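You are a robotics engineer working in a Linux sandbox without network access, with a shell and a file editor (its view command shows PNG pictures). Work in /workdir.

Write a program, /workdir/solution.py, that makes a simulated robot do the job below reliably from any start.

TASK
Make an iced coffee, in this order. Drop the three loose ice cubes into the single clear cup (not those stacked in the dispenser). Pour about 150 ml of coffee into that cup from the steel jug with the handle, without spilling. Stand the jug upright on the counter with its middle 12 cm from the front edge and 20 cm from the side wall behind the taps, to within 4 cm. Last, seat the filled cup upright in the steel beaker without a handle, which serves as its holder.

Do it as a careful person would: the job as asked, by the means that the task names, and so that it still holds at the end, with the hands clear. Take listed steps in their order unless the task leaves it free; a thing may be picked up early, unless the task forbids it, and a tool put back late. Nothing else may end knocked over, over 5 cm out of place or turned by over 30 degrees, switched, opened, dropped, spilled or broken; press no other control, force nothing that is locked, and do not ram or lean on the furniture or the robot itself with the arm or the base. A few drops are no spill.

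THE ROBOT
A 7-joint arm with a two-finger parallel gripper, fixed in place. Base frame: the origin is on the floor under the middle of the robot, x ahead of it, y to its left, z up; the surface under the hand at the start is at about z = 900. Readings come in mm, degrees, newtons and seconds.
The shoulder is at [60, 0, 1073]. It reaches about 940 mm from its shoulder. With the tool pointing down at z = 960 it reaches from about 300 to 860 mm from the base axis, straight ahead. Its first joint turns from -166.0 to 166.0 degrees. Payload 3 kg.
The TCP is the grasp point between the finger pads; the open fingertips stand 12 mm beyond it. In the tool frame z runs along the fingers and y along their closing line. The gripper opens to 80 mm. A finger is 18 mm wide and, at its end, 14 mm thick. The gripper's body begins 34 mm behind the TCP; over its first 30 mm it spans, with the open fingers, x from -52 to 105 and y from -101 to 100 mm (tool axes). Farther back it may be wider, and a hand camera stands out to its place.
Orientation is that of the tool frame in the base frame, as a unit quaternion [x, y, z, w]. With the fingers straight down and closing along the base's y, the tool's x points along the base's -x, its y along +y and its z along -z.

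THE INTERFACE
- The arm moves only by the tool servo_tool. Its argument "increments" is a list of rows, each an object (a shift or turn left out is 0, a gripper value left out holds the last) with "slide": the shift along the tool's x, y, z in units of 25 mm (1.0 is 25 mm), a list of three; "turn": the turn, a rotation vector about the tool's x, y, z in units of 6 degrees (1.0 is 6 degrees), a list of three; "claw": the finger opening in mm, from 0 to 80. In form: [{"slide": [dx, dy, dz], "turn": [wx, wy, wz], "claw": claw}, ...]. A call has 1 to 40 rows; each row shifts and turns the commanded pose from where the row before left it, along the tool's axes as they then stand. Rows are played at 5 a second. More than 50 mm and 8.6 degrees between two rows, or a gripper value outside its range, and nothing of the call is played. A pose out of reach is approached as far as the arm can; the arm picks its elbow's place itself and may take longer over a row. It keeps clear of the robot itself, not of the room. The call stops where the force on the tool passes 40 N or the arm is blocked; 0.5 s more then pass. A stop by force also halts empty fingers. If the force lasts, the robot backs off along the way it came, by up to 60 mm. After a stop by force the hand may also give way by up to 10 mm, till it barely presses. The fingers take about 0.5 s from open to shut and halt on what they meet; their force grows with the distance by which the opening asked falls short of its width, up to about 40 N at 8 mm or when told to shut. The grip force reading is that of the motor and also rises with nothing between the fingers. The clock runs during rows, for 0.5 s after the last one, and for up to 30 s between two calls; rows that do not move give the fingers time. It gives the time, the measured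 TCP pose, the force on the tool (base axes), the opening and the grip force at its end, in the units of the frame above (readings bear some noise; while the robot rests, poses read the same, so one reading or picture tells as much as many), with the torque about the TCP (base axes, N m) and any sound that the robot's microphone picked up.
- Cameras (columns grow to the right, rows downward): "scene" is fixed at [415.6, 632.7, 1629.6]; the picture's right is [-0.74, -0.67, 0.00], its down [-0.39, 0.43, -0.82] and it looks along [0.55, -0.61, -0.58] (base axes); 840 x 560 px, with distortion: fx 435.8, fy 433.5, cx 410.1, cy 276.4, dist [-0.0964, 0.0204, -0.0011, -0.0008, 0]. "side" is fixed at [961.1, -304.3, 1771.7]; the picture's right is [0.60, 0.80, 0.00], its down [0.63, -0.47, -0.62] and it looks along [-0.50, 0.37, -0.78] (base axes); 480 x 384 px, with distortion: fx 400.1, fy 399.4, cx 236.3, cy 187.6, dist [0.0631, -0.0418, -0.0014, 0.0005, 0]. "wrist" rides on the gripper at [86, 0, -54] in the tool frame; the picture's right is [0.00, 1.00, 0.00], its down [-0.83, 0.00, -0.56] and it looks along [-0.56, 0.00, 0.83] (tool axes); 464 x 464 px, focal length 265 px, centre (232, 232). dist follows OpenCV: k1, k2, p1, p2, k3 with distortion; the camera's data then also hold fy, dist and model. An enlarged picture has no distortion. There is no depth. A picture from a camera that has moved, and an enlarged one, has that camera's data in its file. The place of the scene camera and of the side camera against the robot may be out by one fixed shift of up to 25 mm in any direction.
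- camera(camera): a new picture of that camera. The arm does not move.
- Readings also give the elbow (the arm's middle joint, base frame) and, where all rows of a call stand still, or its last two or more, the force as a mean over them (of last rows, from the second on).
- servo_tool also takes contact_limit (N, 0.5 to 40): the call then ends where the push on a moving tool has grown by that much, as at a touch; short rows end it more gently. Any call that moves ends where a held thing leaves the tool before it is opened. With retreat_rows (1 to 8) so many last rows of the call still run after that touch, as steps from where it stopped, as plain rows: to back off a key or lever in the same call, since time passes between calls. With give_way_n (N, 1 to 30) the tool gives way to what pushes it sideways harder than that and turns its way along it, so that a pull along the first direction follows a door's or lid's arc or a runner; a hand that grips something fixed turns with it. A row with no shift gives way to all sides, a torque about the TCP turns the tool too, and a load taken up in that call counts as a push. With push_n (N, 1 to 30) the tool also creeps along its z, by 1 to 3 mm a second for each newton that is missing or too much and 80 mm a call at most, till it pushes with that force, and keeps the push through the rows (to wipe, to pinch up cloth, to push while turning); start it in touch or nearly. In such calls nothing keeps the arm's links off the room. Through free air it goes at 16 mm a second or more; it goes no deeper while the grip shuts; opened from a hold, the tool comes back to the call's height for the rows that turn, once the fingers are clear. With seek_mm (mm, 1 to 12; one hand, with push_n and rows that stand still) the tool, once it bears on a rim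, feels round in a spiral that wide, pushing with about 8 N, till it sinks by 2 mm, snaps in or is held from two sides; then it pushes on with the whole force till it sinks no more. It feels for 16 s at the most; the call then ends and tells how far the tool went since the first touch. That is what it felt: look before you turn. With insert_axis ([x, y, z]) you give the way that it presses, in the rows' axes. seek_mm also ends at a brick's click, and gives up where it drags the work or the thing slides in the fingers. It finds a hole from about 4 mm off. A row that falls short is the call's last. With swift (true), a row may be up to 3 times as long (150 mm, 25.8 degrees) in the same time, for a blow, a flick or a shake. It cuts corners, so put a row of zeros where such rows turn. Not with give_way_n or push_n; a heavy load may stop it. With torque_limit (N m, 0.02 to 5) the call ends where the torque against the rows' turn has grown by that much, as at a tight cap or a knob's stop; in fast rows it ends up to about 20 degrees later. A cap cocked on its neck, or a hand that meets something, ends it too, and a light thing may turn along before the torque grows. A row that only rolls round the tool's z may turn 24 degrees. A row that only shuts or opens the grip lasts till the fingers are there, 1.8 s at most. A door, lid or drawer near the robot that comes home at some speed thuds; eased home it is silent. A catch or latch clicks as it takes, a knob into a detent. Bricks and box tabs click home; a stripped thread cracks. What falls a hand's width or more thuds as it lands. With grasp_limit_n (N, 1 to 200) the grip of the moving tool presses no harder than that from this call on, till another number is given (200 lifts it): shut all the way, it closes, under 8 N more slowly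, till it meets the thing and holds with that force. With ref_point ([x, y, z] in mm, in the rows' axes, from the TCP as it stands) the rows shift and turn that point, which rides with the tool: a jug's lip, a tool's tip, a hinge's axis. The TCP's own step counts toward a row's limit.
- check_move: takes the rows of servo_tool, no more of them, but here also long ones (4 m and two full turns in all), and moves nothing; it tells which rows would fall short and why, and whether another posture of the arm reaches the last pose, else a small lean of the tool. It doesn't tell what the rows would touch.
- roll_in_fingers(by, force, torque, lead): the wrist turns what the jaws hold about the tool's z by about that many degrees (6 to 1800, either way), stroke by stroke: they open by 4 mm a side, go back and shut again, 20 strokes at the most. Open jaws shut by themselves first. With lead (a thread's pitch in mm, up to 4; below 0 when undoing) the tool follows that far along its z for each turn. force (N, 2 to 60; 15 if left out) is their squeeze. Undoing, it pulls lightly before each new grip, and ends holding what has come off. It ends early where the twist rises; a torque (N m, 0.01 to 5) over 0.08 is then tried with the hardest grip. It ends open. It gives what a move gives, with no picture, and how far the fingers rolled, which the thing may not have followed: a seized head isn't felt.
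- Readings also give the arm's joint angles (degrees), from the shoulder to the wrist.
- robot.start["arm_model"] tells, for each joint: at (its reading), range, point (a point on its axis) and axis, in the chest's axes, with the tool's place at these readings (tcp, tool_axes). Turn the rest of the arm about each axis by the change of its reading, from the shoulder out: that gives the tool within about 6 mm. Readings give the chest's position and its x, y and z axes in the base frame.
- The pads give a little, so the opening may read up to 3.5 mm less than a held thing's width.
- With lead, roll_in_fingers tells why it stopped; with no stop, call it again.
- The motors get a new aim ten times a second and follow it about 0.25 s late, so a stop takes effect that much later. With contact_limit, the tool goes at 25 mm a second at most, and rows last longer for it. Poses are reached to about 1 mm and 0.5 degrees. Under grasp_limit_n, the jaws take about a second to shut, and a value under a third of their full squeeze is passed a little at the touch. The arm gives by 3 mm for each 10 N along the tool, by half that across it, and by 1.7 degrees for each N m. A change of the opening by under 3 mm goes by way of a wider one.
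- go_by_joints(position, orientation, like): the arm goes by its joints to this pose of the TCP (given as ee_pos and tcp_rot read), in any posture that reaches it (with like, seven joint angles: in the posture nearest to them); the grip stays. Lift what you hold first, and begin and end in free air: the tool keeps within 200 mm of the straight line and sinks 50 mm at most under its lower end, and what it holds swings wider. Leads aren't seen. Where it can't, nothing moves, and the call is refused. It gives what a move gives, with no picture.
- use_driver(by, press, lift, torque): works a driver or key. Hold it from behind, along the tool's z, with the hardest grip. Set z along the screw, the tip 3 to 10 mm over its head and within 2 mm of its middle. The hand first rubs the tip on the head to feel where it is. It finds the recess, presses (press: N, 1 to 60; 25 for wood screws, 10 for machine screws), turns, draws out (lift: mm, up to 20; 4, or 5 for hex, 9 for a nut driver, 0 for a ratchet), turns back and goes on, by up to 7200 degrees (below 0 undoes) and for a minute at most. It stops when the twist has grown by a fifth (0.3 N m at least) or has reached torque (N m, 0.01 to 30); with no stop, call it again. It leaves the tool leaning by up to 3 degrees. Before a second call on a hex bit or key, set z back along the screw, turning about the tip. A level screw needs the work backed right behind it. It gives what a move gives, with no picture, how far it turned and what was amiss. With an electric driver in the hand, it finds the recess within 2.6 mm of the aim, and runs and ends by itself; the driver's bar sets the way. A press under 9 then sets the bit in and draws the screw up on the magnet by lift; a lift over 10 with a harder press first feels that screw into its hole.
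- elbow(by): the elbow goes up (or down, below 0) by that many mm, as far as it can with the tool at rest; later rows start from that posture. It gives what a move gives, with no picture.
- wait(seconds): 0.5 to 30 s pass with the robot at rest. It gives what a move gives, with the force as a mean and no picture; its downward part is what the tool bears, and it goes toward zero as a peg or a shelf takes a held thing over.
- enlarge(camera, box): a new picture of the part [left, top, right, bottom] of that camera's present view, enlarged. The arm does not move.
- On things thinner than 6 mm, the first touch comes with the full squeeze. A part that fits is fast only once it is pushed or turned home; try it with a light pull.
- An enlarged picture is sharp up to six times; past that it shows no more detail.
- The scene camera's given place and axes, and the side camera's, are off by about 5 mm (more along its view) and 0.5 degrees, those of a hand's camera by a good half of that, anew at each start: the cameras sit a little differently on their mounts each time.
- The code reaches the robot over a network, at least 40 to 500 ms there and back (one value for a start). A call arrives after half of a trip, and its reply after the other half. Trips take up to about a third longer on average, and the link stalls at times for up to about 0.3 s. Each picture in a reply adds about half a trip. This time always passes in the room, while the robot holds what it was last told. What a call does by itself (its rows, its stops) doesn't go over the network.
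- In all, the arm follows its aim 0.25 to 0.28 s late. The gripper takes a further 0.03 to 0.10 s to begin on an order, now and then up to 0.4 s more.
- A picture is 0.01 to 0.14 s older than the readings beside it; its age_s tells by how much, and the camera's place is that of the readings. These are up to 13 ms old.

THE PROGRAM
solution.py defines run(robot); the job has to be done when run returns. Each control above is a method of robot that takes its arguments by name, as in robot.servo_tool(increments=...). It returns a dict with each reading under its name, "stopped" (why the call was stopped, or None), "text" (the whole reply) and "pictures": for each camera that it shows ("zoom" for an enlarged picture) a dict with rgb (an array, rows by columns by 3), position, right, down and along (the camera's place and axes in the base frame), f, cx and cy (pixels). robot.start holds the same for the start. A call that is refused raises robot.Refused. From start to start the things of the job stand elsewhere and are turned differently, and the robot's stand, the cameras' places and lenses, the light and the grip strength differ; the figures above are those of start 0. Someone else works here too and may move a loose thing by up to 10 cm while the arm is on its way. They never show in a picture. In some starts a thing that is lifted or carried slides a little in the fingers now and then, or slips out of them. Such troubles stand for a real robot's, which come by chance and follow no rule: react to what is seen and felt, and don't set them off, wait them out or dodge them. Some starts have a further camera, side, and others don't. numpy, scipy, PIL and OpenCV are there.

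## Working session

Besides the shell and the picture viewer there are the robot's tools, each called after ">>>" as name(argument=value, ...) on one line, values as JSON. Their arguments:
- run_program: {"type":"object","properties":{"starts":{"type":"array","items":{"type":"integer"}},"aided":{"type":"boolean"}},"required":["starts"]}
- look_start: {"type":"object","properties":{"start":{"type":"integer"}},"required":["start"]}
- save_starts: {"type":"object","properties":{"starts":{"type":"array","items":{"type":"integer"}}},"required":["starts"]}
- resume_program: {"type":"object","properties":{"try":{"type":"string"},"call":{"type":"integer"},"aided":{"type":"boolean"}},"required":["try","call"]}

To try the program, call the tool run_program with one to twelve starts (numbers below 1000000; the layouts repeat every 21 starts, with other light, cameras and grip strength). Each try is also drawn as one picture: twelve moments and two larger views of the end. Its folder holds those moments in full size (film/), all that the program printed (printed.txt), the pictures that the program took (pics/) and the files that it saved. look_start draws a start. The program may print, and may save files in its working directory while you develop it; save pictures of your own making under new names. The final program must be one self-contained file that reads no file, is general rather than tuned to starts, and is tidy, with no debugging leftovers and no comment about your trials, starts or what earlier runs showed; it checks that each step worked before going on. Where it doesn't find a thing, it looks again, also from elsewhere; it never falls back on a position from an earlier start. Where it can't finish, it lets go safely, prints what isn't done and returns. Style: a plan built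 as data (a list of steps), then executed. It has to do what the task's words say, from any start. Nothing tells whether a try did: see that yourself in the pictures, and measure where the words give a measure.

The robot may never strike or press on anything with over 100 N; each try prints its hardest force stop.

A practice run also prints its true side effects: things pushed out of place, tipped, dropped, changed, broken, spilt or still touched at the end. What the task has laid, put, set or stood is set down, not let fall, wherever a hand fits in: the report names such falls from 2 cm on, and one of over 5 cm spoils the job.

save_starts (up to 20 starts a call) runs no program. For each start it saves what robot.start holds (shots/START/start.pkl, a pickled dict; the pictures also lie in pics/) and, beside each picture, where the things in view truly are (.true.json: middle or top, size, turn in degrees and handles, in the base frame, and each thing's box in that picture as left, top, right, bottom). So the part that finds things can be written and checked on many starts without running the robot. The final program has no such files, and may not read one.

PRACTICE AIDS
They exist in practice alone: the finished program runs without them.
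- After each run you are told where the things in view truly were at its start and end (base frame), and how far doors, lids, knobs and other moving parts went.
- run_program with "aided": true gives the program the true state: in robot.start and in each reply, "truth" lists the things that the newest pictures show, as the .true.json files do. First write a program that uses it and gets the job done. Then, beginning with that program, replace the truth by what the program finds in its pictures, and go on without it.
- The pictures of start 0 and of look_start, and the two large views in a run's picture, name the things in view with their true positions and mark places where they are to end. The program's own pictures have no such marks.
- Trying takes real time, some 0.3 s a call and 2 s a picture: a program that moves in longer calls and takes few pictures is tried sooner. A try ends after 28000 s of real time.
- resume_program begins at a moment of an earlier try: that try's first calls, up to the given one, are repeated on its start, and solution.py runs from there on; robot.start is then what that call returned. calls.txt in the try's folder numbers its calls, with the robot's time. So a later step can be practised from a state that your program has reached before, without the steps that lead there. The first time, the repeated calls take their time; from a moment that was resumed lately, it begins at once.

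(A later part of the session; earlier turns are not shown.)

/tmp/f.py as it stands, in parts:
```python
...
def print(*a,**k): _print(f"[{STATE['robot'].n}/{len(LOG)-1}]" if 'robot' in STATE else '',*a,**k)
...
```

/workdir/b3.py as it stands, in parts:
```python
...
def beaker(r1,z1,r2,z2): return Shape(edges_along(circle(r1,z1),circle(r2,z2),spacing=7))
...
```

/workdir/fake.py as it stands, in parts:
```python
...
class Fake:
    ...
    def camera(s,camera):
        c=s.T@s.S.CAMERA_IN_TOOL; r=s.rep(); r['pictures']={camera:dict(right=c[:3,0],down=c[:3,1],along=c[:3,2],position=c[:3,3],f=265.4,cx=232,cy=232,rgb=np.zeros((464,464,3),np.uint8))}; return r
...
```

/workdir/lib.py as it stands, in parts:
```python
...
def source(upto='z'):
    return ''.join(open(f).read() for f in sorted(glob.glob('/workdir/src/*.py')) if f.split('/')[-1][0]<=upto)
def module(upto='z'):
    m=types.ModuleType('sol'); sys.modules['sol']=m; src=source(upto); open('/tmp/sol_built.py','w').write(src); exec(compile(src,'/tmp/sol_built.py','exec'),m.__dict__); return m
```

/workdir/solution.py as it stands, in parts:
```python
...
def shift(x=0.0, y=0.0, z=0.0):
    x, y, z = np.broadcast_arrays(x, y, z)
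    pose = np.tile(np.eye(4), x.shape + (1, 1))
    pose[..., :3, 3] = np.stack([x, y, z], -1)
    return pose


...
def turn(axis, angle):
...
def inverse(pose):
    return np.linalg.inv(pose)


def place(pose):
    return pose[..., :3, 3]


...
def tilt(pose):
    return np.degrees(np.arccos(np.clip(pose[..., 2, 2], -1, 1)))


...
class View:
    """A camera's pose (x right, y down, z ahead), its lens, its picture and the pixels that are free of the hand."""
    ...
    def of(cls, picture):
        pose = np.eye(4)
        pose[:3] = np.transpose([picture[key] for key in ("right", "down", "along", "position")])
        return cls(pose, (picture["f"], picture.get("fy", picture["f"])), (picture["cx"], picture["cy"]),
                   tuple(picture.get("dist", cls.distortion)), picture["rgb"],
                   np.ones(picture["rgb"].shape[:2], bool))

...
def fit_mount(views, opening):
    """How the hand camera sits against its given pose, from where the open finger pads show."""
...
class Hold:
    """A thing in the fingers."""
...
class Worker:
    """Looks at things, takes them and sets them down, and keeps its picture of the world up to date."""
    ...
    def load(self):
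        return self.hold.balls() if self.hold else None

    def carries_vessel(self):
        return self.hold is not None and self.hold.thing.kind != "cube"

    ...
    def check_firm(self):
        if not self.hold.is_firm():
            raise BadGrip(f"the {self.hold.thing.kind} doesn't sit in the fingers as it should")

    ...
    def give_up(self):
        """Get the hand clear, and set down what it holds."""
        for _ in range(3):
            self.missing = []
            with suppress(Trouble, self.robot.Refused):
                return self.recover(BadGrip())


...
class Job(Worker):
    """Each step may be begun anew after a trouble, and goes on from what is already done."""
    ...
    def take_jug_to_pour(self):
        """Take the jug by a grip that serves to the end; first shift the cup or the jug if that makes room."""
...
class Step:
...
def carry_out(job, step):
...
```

```bash
cd /workdir && sed -n 78,100p runs/050_start134/calls.txt | cut -c1-200; ls runs/050_start134/pics | tail -30; cat runs/050_start134/printed.txt; cat lib.py build.py
```

```text
78 164.6 s camera
79 168.6 s servo_tool
80 168.8 s camera
81 173.6 s servo_tool
82 173.8 s camera
83 175.6 s servo_tool
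84 181.9 s servo_tool
85 182.1 s camera
86 183.4 s servo_tool
87 185.9 s servo_tool
88 186.1 s camera
89 189.0 s servo_tool
90 190.1 s servo_tool
91 192.9 s servo_tool
92 193.1 s camera
93 197.6 s servo_tool
94 197.8 s camera
95 200.2 s servo_tool
96 200.3 s camera
97 203.9 s servo_tool
98 204.1 s camera
99 207.3 s servo_tool
100 207.5 s camera
253_wrist.json
253_wrist.png
255_wrist.json
255_wrist.png
257_wrist.json
257_wrist.png
260_wrist.json
260_wrist.png
262_wrist.json
262_wrist.png
264_wrist.json
264_wrist.png
266_wrist.json
266_wrist.png
268_wrist.json
268_wrist.png
270_wrist.json
270_wrist.png
272_wrist.json
272_wrist.png
275_wrist.json
275_wrist.png
277_wrist.json
277_wrist.png
279_wrist.json
279_wrist.png
281_wrist.json
281_wrist.png
283_wrist.json
283_wrist.png
done: find the counter
done: find the things
done: drop ice cube 1 into the cup
done: drop ice cube 2 into the cup
done: drop ice cube 3 into the cup
pour the coffee: the jug doesn't sit in the fingers as it should
pour the coffee: stopped in row 9: the held thing left the tool; the commanded pose is now the measured one
pour the coffee: the jug isn't to be seen
pour the coffee: the jug isn't to be seen
pour the coffee: the jug isn't to be seen
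pour the coffee: the jug isn't to be seen
pour the coffee: the jug isn't to be seen
pour the coffee: the jug isn't to be seen
not done: pour the coffee; stand the jug at its place; seat the cup in the beaker; see that the jug is still at its place
import glob,types,sys
def source(upto='z'):
    return ''.join(open(f).read() for f in sorted(glob.glob('/workdir/src/*.py')) if f.split('/')[-1][0]<=upto)
def module(upto='z'):
    m=types.ModuleType('sol'); sys.modules['sol']=m; src=source(upto); open('/tmp/sol_built.py','w').write(src); exec(compile(src,'/tmp/sol_built.py','exec'),m.__dict__); return m
import sys,lib
s=lib.source()+''.join(open(f'dev/{n}.py').read() for n in sys.argv[1:])
open('solution.py','w').write(s); print(len(s.splitlines()),'lines')
```

```bash
cd /workdir && cat > dev/x_slid2.py <<'E'


NAMES={'ice cube':'cube','plastic cup':'cup','steel milk jug':'jug','steel beaker':'beaker'}
def true_pose(t):
    k=NAMES[t['name']]; c=t['centre']
    if k=='jug': return shift(c[0],c[1],900)@turn('z',t['yaw']+180)@shift(18)
    return shift(c[0],c[1],900)@turn('z',t['yaw'])
_pic=Worker.picture
def picture(self):
    v=_pic(self)
    if self.carries_vessel():
        h=self.hold; print('   grip seen',h.seen,'slide %.1f swing %.1f'%(place(h.grip)[2]-place(h.first_grip)[2],tilt(h.grip@inverse(h.first_grip))),'tool z %.0f'%self.driver.pose[2,3])
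    return v
Worker.picture=picture
class Dropped(Exception): pass
def note_lost(self,thing): raise Dropped()
Worker.note_lost=note_lost
def run(robot):
    job=Job(robot); w=job.world; d=job.driver; w.unseen=0; job.mount=np.array(MOUNT)
    w.counter=shift(*CORNER[:3])@turn('z',CORNER[3]+90)@shift(-160,-310)
    t=[t for t in robot.camera(camera='wrist')['truth'] if 'jug' in t['name']][0]; print(t,d.pose[2,3])
    job.jug.pose=true_pose(t); job.cup.pose=shift(*CUP,900); job.beaker.pose=shift(*BEAKER,900); w.things=[job.cup,job.beaker]
    job.hold=Hold(job.jug,inverse(job.jug.pose)@shift(z=-LIFT)@d.pose)
    def until_regrip(job):
        if job.hold: job.picture()
        else: job.take_jug_to_pour()
        job.check_firm()
    try:
        print(carry_out(job,Step('slid',until_regrip)))
        job.give_up()
    except Dropped:
        print('DROPPED')
E
cat > r4.py <<'E'
import sys,json,numpy as np,lib
from PIL import Image
S=lib.module(); s=sys.argv[1]
run,lift,*D={'134':('050',45,(460,-30,900,-90),(597,167),(765,182)),'104':('048',220,(360,-80,900,-90),(634,198),(833,367)),'122':('048',220,(594,57,900,-45),(841,320),(523,470))}[s]
f=f'runs/{run}_start{s}/pics/000_wrist.png'
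j=json.load(open(f[:-3]+'json')); j['rgb']=np.array(Image.open(f).convert('RGB'))
m=S.fit_mount([S.View.of(j)],80)
open('solution.py','w').write(lib.source()+open('dev/x_slid2.py').read()+f'\nMOUNT={m.tolist()}\nLIFT={lift}\nCORNER,CUP,BEAKER={tuple(D)}\n'); print(m[:3,3])
E
python3 r4.py 134
```

```text
[0.875      1.20387272 4.44979668]
```

>>> resume_program(try="050_start134", call=88, aided=true)

```text
start 134: the program ran to its end; ended at 224 s after 20 calls; force stops 0; side effects: none; picture: runs/051_start134/film.png
truly, at the start (base frame, mm): ice cube middle [431.0, 54.0, 909.0], turned -31.0 degrees; plastic cup middle [596.0, 168.0, 959.0], turned 79.0 degrees; ice cube middle [372.0, 29.0, 909.0], turned -76.0 degrees; ice cube middle [372.0, -247.0, 909.0], turned 107.0 degrees; steel milk jug middle [368.0, 142.0, 955.0], turned -174.0 degrees; right counter corner top [460.0, -30.0, 900.0], turned -90.0 degrees; steel beaker middle [765.0, 182.0, 944.0], turned -45.0 degrees
truly, at the end (base frame, mm): ice cube middle [596.0, 181.0, 921.0], turned 133.0 degrees; plastic cup middle [597.0, 167.0, 959.0], turned 79.0 degrees; ice cube middle [607.0, 156.0, 940.0], turned -15.0 degrees; ice cube middle [609.0, 157.0, 921.0], turned 130.0 degrees; steel milk jug middle [363.0, 139.0, 955.0], turned -174.0 degrees; right counter corner top [460.0, -30.0, 900.0], turned -90.0 degrees; steel beaker middle [765.0, 182.0, 944.0], turned -45.0 degrees; right pick-up tray middle [477.0, 326.0, 916.0], slid to 0.0 (shut 0.0, open 135.0); middle pick-up tray middle [477.0, 529.0, 916.0], slid to 0.0 (shut 0.0, open 135.0)
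truly, parts that move: right pick-up tray slides from 0 (shut) to 135 (open) mm: 0 at the start, 0 to 0 on the way, 0 at the end; stop key slides from 0 (shut) to 2 (open) mm: -0 at the start, -0 to -0 on the way, -0 at the end; hot water key slides from 0 (shut) to 2 (open) mm: -0 at the start, -0 to -0 on the way, -0 at the end; americano key slides from 0 (shut) to 2 (open) mm: -0 at the start, -0 to -0 on the way, -0 at the end; rinse key slides from 0 (shut) to 2 (open) mm: -0 at the start, -0 to -0 on the way, -0 at the end; lungo key slides from 0 (shut) to 2 (open) mm: -0 at the start, -0 to -0 on the way, -0 at the end; double key slides from 0 (shut) to 2 (open) mm: -0 at the start, -0 to -0 on the way, -0 at the end; espresso key slides from 0 (shut) to 2 (open) mm: -0 at the start, -0 to -0 on the way, -0 at the end
{'name': 'steel milk jug', 'centre': [363.0, 134.0, 964.0], 'size': [125.0, 86.0, 110.0], 'yaw': -176.0, 'tilt': 6, 'foot_top_z': [901.0, 1027.0], 'handles': [[304.0, 131.0, 984.0]]} 1030.1
   grip seen True slide 13.3 swing 4.1 tool z 1030
slid: the jug doesn't sit in the fingers as it should
   grip seen True slide 0.5 swing 0.5 tool z 1029
True
```

```bash
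cd /workdir && python3 r4.py 104; sed -n 15,22p runs/048_start104/calls.txt; sed -n 4,9p runs/048_start122/calls.txt
```

```text
[-1.75       -0.38770778  4.12193009]
15 42.9 s servo_tool
16 47.2 s servo_tool
17 51.8 s servo_tool
18 52.8 s servo_tool
19 57.1 s servo_tool
20 61.3 s servo_tool
21 63.6 s servo_tool
22 68.0 s servo_tool
4 8.3 s servo_tool
5 13.0 s servo_tool
6 14.0 s servo_tool
7 18.5 s servo_tool
8 22.5 s servo_tool
9 25.0 s servo_tool
```

>>> resume_program(try="048_start104", call=19, aided=true)

```text
start 104: the program ran to its end; ended at 169 s after 45 calls; force stops 0; side effects: something was spilt; picture: runs/052_start104/film.png
truly, at the start (base frame, mm): ice cube middle [349.0, -235.0, 909.0], turned 26.0 degrees; plastic cup middle [634.0, 198.0, 959.0], turned 98.0 degrees; ice cube middle [380.0, -193.0, 909.0], turned -108.0 degrees; ice cube middle [449.0, -255.0, 909.0], turned 161.0 degrees; steel milk jug middle [303.0, 91.0, 955.0], turned -176.0 degrees; right counter corner top [360.0, -80.0, 900.0], turned -90.0 degrees; steel beaker middle [833.0, 367.0, 944.0], turned 116.0 degrees; americano key middle [905.0, -34.0, 1254.0], slid to -0.0 (shut 0.0, open 2.0); hot water key middle [888.0, -81.0, 1254.0], slid to -0.0 (shut 0.0, open 2.0); lungo key middle [922.0, 13.0, 1254.0], slid to -0.0 (shut 0.0, open 2.0); rinse key middle [871.0, -128.0, 1254.0], slid to -0.0 (shut 0.0, open 2.0); double key middle [940.0, 60.0, 1254.0], slid to -0.0 (shut 0.0, open 2.0); standby key middle [961.0, 116.0, 1325.0], slid to -0.0 (shut 0.0, open 2.0); stop key middle [854.0, -175.0, 1254.0], slid to -0.0 (shut 0.0, open 2.0); espresso key middle [957.0, 107.0, 1254.0], slid to -0.0 (shut 0.0, open 2.0)
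truly, at the end (base frame, mm): ice cube middle [349.0, -235.0, 909.0], turned 26.0 degrees; plastic cup middle [634.0, 198.0, 959.0], turned 98.0 degrees; ice cube middle [380.0, -193.0, 909.0], turned -108.0 degrees; ice cube middle [449.0, -255.0, 909.0], turned 161.0 degrees; steel milk jug middle [420.0, 86.0, 955.0], turned -120.0 degrees; right counter corner top [360.0, -80.0, 900.0], turned -90.0 degrees; steel beaker middle [833.0, 367.0, 944.0], turned 116.0 degrees; right pick-up tray middle [377.0, 276.0, 916.0], slid to 0.0 (shut 0.0, open 135.0); middle pick-up tray middle [377.0, 479.0, 916.0], slid to 0.0 (shut 0.0, open 135.0)
truly, parts that move: americano key slides from 0 (shut) to 2 (open) mm: -0 at the start, -0 to -0 on the way, -0 at the end; hot water key slides from 0 (shut) to 2 (open) mm: -0 at the start, -0 to -0 on the way, -0 at the end; lungo key slides from 0 (shut) to 2 (open) mm: -0 at the start, -0 to -0 on the way, -0 at the end; rinse key slides from 0 (shut) to 2 (open) mm: -0 at the start, -0 to -0 on the way, -0 at the end; double key slides from 0 (shut) to 2 (open) mm: -0 at the start, -0 to -0 on the way, -0 at the end; standby key slides from 0 (shut) to 2 (open) mm: -0 at the start, -0 to -0 on the way, -0 at the end; stop key slides from 0 (shut) to 2 (open) mm: -0 at the start, -0 to -0 on the way, -0 at the end; espresso key slides from 0 (shut) to 2 (open) mm: -0 at the start, -0 to -0 on the way, -0 at the end
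{'name': 'steel milk jug', 'centre': [306.0, 85.0, 1139.0], 'size': [125.0, 86.0, 110.0], 'yaw': -177.0, 'tilt': 3, 'foot_top_z': [1082.0, 1197.0], 'handles': [[246.0, 83.0, 1155.0]]} 1199.8
   grip seen True slide 31.8 swing 1.9 tool z 1200
slid: the jug doesn't sit in the fingers as it should
   grip seen True slide -2.6 swing 1.2 tool z 1028
   grip seen True slide -2.6 swing 1.2 tool z 1148
   grip seen True slide -2.6 swing 1.2 tool z 1131
   grip seen True slide -2.6 swing 1.2 tool z 1036
   grip seen True slide 0.0 swing 0.0 tool z 1030
True
```

```bash
cd /workdir && ls runs/052_start104; cat runs/052_start104/printed.txt | tail; cat runs/052_start104/calls.txt | tr '\n' ';'; echo; cat runs/048_start104/printed.txt | head -30; cat dev/x_stat.py
```

```text
calls.txt
film
film.png
pics
printed.txt
solution.py
{'name': 'steel milk jug', 'centre': [306.0, 85.0, 1139.0], 'size': [125.0, 86.0, 110.0], 'yaw': -177.0, 'tilt': 3, 'foot_top_z': [1082.0, 1197.0], 'handles': [[246.0, 83.0, 1155.0]]} 1199.8
   grip seen True slide 31.8 swing 1.9 tool z 1200
slid: the jug doesn't sit in the fingers as it should
   grip seen True slide -2.6 swing 1.2 tool z 1028
   grip seen True slide -2.6 swing 1.2 tool z 1148
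   grip seen True slide -2.6 swing 1.2 tool z 1131
   grip seen True slide -2.6 swing 1.2 tool z 1036
   grip seen True slide 0.0 swing 0.0 tool z 1030
True
1 1.1 s servo_tool;2 5.3 s servo_tool;3 5.5 s camera;4 7.7 s servo_tool;5 12.4 s servo_tool;6 13.5 s servo_tool;7 17.8 s servo_tool;8 22.4 s servo_tool;9 23.4 s servo_tool;10 27.7 s servo_tool;11 32.1 s servo_tool;12 33.0 s servo_tool;13 37.4 s servo_tool;14 41.9 s servo_tool;15 42.9 s servo_tool;16 47.2 s servo_tool;17 51.8 s servo_tool;18 52.8 s servo_tool;19 57.1 s servo_tool;20 57.4 s camera;21 57.7 s camera;22 59.0 s servo_tool;23 67.2 s servo_tool;24 74.2 s servo_tool;25 75.3 s servo_tool;26 77.9 s servo_tool;27 81.0 s servo_tool;28 81.2 s camera;29 97.8 s servo_tool;30 98.0 s camera;31 101.1 s servo_tool;32 101.4 s camera;33 103.3 s servo_tool;34 109.7 s servo_tool;35 109.9 s camera;36 111.3 s servo_tool;37 113.6 s servo_tool;38 113.9 s camera;39 117.5 s servo_tool;40 117.7 s camera;41 120.4 s servo_tool;42 120.7 s camera;43 123.6 s servo_tool;44 123.8 s camera;45 125.1 s servo_tool;46 129.7 s servo_tool;47 130.8 s servo_tool;48 133.5 s servo_tool;49 135.9 s servo_tool;50 136.2 s camera;51 137.7 s servo_tool;52 137.9 s camera;53 146.7 s servo_tool;54 147.0 s camera;55 148.9 s servo_tool;56 155.2 s servo_tool;57 155.5 s camera;58 156.8 s servo_tool;59 159.2 s servo_tool;60 159.4 s camera;61 160.8 s servo_tool;62 165.2 s servo_tool;63 166.4 s servo_tool;64 168.9 s servo_tool;
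descent stopped in row 20: the force on the tool changed by as much as was asked; the commanded pose now lies on the row's line, as far along as the tool got depth 28.6
gf 20.3 F [0.0, -0.2, -3.6]
. . . . 35/3 . . . DROP stopped in row 12: the held thing left the tool; the commanded pose is now the measured one 0 . . 8/1 . . . . . . . DROP stopped in row 11: the held thing left the tool; the commanded pose is now the measured one 0 . . 24/1 DROP stopped in row 13: the held thing left the tool; the commanded pose is now the measured one 0
Traceback (most recent call last):
  File "solution.py", line 1602, in run
    raise ValueError('experiment over')
ValueError: experiment over

NAMES={'ice cube':'cube','plastic cup':'cup','steel milk jug':'jug','steel beaker':'beaker'}
def true_pose(t):
    k=NAMES[t['name']]; c=t['centre']; z=t.get('foot_top_z',[900])[0]
    if k=='jug': return shift(c[0],c[1],z)@turn('z',t['yaw']+180)@shift(18)
    return shift(c[0],c[1],z)@turn('z',t['yaw'])
def true_counter(T):
    c=[t for t in T if t['name']=='right counter corner'][0]
    return shift(*c['top'])@turn('z',c['yaw']+90)@shift(-160,-310)
def jt(r):
    t=[t for t in r.get('truth',[]) if 'jug' in t['name']]
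    return t[0] if t else None
def rows_to(d,keys,pace):
    poses=np.concatenate(list(eased_chunks(np.concatenate([d.pose[None],np.reshape(keys,(-1,4,4))]),pace)))
    steps=inverse(np.concatenate([d.pose[None],poses[:-1]]))@poses; turns=np.degrees(turn_between(np.eye(4),steps))
    return [{"slide":(s/25).tolist(),"turn":(t/6).tolist()} for s,t in zip(place(steps),turns)]
def cycles(robot,n):
    job=Job(robot); w=job.world; T=robot.start['truth']; d=job.driver
    w.counter=true_counter(T); w.unseen=0
    w.things=[Thing(NAMES[t['name']],None,true_pose(t)) for t in T if t['name'] in NAMES]
    jug=[t for t in w.things if t.kind=='jug'][0]
    right,back,blind=grid((0,1),(0,15,30),(0,1))
    G=turn('z',np.where(right,180-back,back))@shift(0,JUG_RIM,JUG_HEIGHT)@turn('x',-JUG_TAPER)@shift(z=-DEPTH)@DOWN@turn('z',180*(right==blind))
    d.set_opening(28)
    for tries in range(3):
        there=jug.pose@G
        k=d.travel(Ways(np.stack([shift(z=100)@there,shift(z=220)@there,there],1),np.zeros(len(G)),28,touches=(jug,)),SWIFT)
        p=true_pose(jt(robot.camera(camera='wrist')) or jt(robot.camera(camera='scene'))); moved=length(place(p)-place(jug.pose)); jug.pose=p
        if moved<5: break
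    g=G[k]; d.move(shift(z=50)@jug.pose@g,STEADY)
    print('descent',d.play(jug.pose@g@shift(z=8),FEELING,contact_limit=3),'depth',(JUG_HEIGHT+900-d.pose[2,3]).round(1))
    d.move(jug.pose@g,SLOW)
    out=[]
    try:
      for c in range(n):
        z0=d.pose[2,3]
        r=d.note(robot.servo_tool(increments=[{'claw':0}]+rows_to(d,shift(z=220)@d.pose,STEADY))); t=jt(r)
        if c==0: print('gf',r['grip_force'],'F',r['wrist_force'])
        if r['stopped'] or r['opening']<1: out.append(f"DROP {r['stopped']} {t and t['tilt']}"); 
        if r['stopped'] or r['opening']<1:
            if not t or t['tilt']>5: return
            d.set_opening(28); d.move(shift(z=90)@true_pose(t)@g,STEADY); d.move(true_pose(t)@g,SLOW); continue
        if not t: out.append('?'); t={'centre':[0,0,d.pose[2,3]-z0+955],'tilt':0,'foot_top_z':[d.pose[2,3]-z0+900]}
        s=d.pose[2,3]-z0+955-t['centre'][2]; out.append('.' if abs(s)<2.5 and t['tilt']<4 else f"{s:.0f}/{t['tilt']}")
        r=d.note(robot.servo_tool(increments=rows_to(d,shift(z=900.5-t['foot_top_z'][0])@d.pose,STEADY)+[{},{'claw':28}])); t=jt(r)
        if t and max(gap_between(d.pose,true_pose(t)@g))>2.5: d.move(true_pose(t)@g,SLOW)
    finally: print(' '.join(out))
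DEPTH=30
def run(robot):
    cycles(robot,24)
    raise ValueError('experiment over')
```

View /workdir/runs/052_start104/film.png

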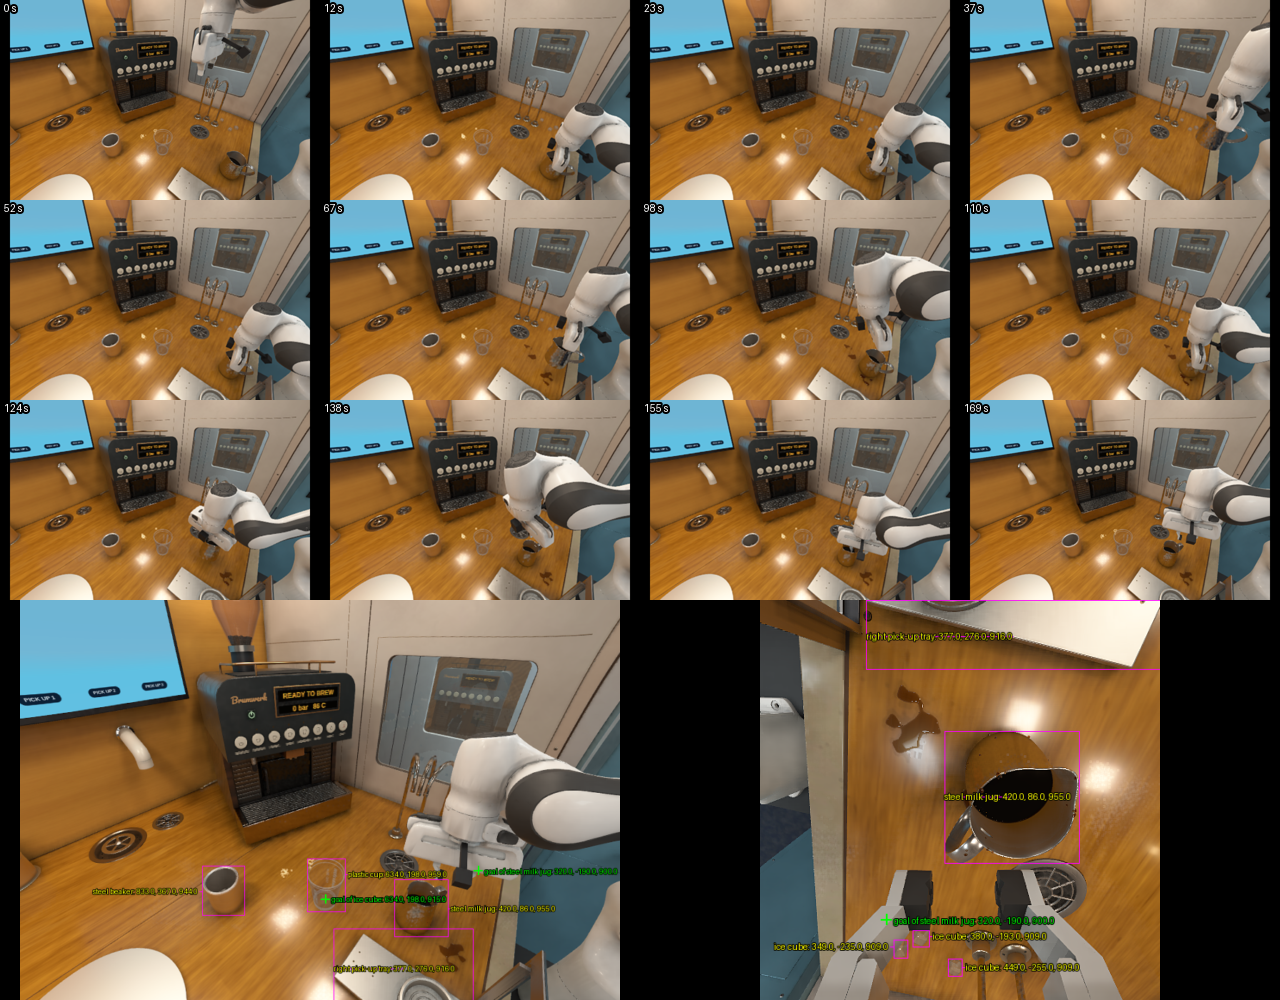

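```bash
cd /workdir && ls runs/052_start104/pics | head -12; cat m1.py; python3 m1.py 052_start104 0 4 464
```

```text
030_wrist.json
030_wrist.png
031_wrist.json
031_wrist.png
041_wrist.json
041_wrist.png
044_wrist.json
044_wrist.png
046_wrist.json
046_wrist.png
051_wrist.json
051_wrist.png
import sys,glob,json
from PIL import Image,ImageDraw
# m1.py run first count : montage of the program's wrist pictures by their order
run,lo,n=sys.argv[1],int(sys.argv[2]),int(sys.argv[3]); sz=int(sys.argv[4]) if len(sys.argv)>4 else 400
fs=sorted(glob.glob(f'runs/{run}/pics/*_wrist.png'))[1:]
cols=min(n,1600//sz); W=Image.new('RGB',(cols*sz,-(-n//cols)*sz))
for k,f in enumerate(fs[lo:lo+n]):
    i=Image.open(f).resize((sz,sz)); ImageDraw.Draw(i).text((4,4),f'{lo+k} {f[-13:-10]}',fill='cyan'); W.paste(i,(k%cols*sz,k//cols*sz))
W.save('v/s.png')
```

View /workdir/v/s.png

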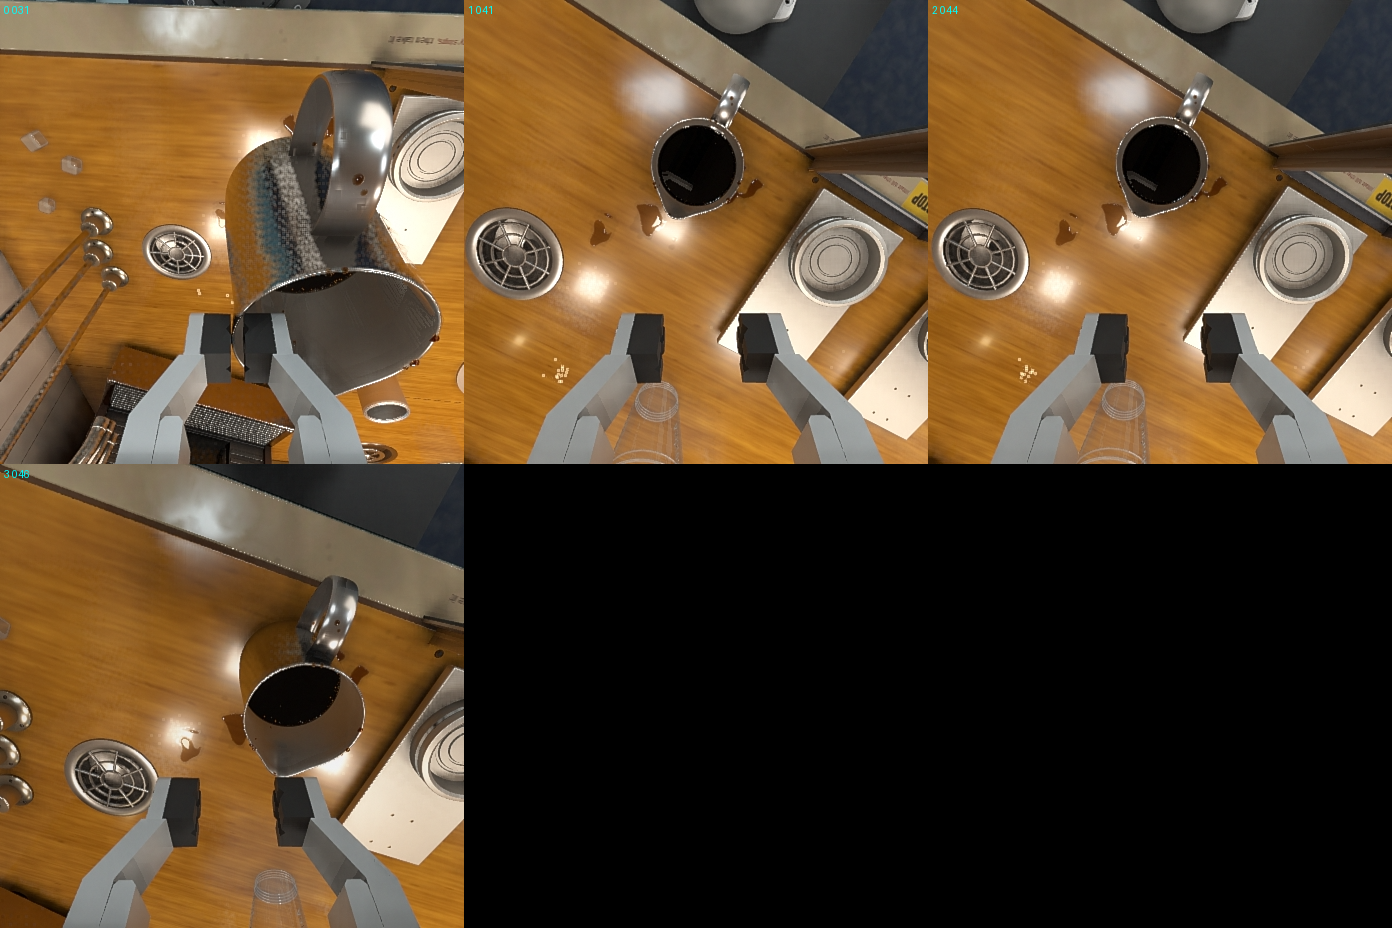

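```bash
cd /workdir && python3 build.py && cmp solution.py v/solution_d.py && echo same
```

```text
1588 lines
same
```

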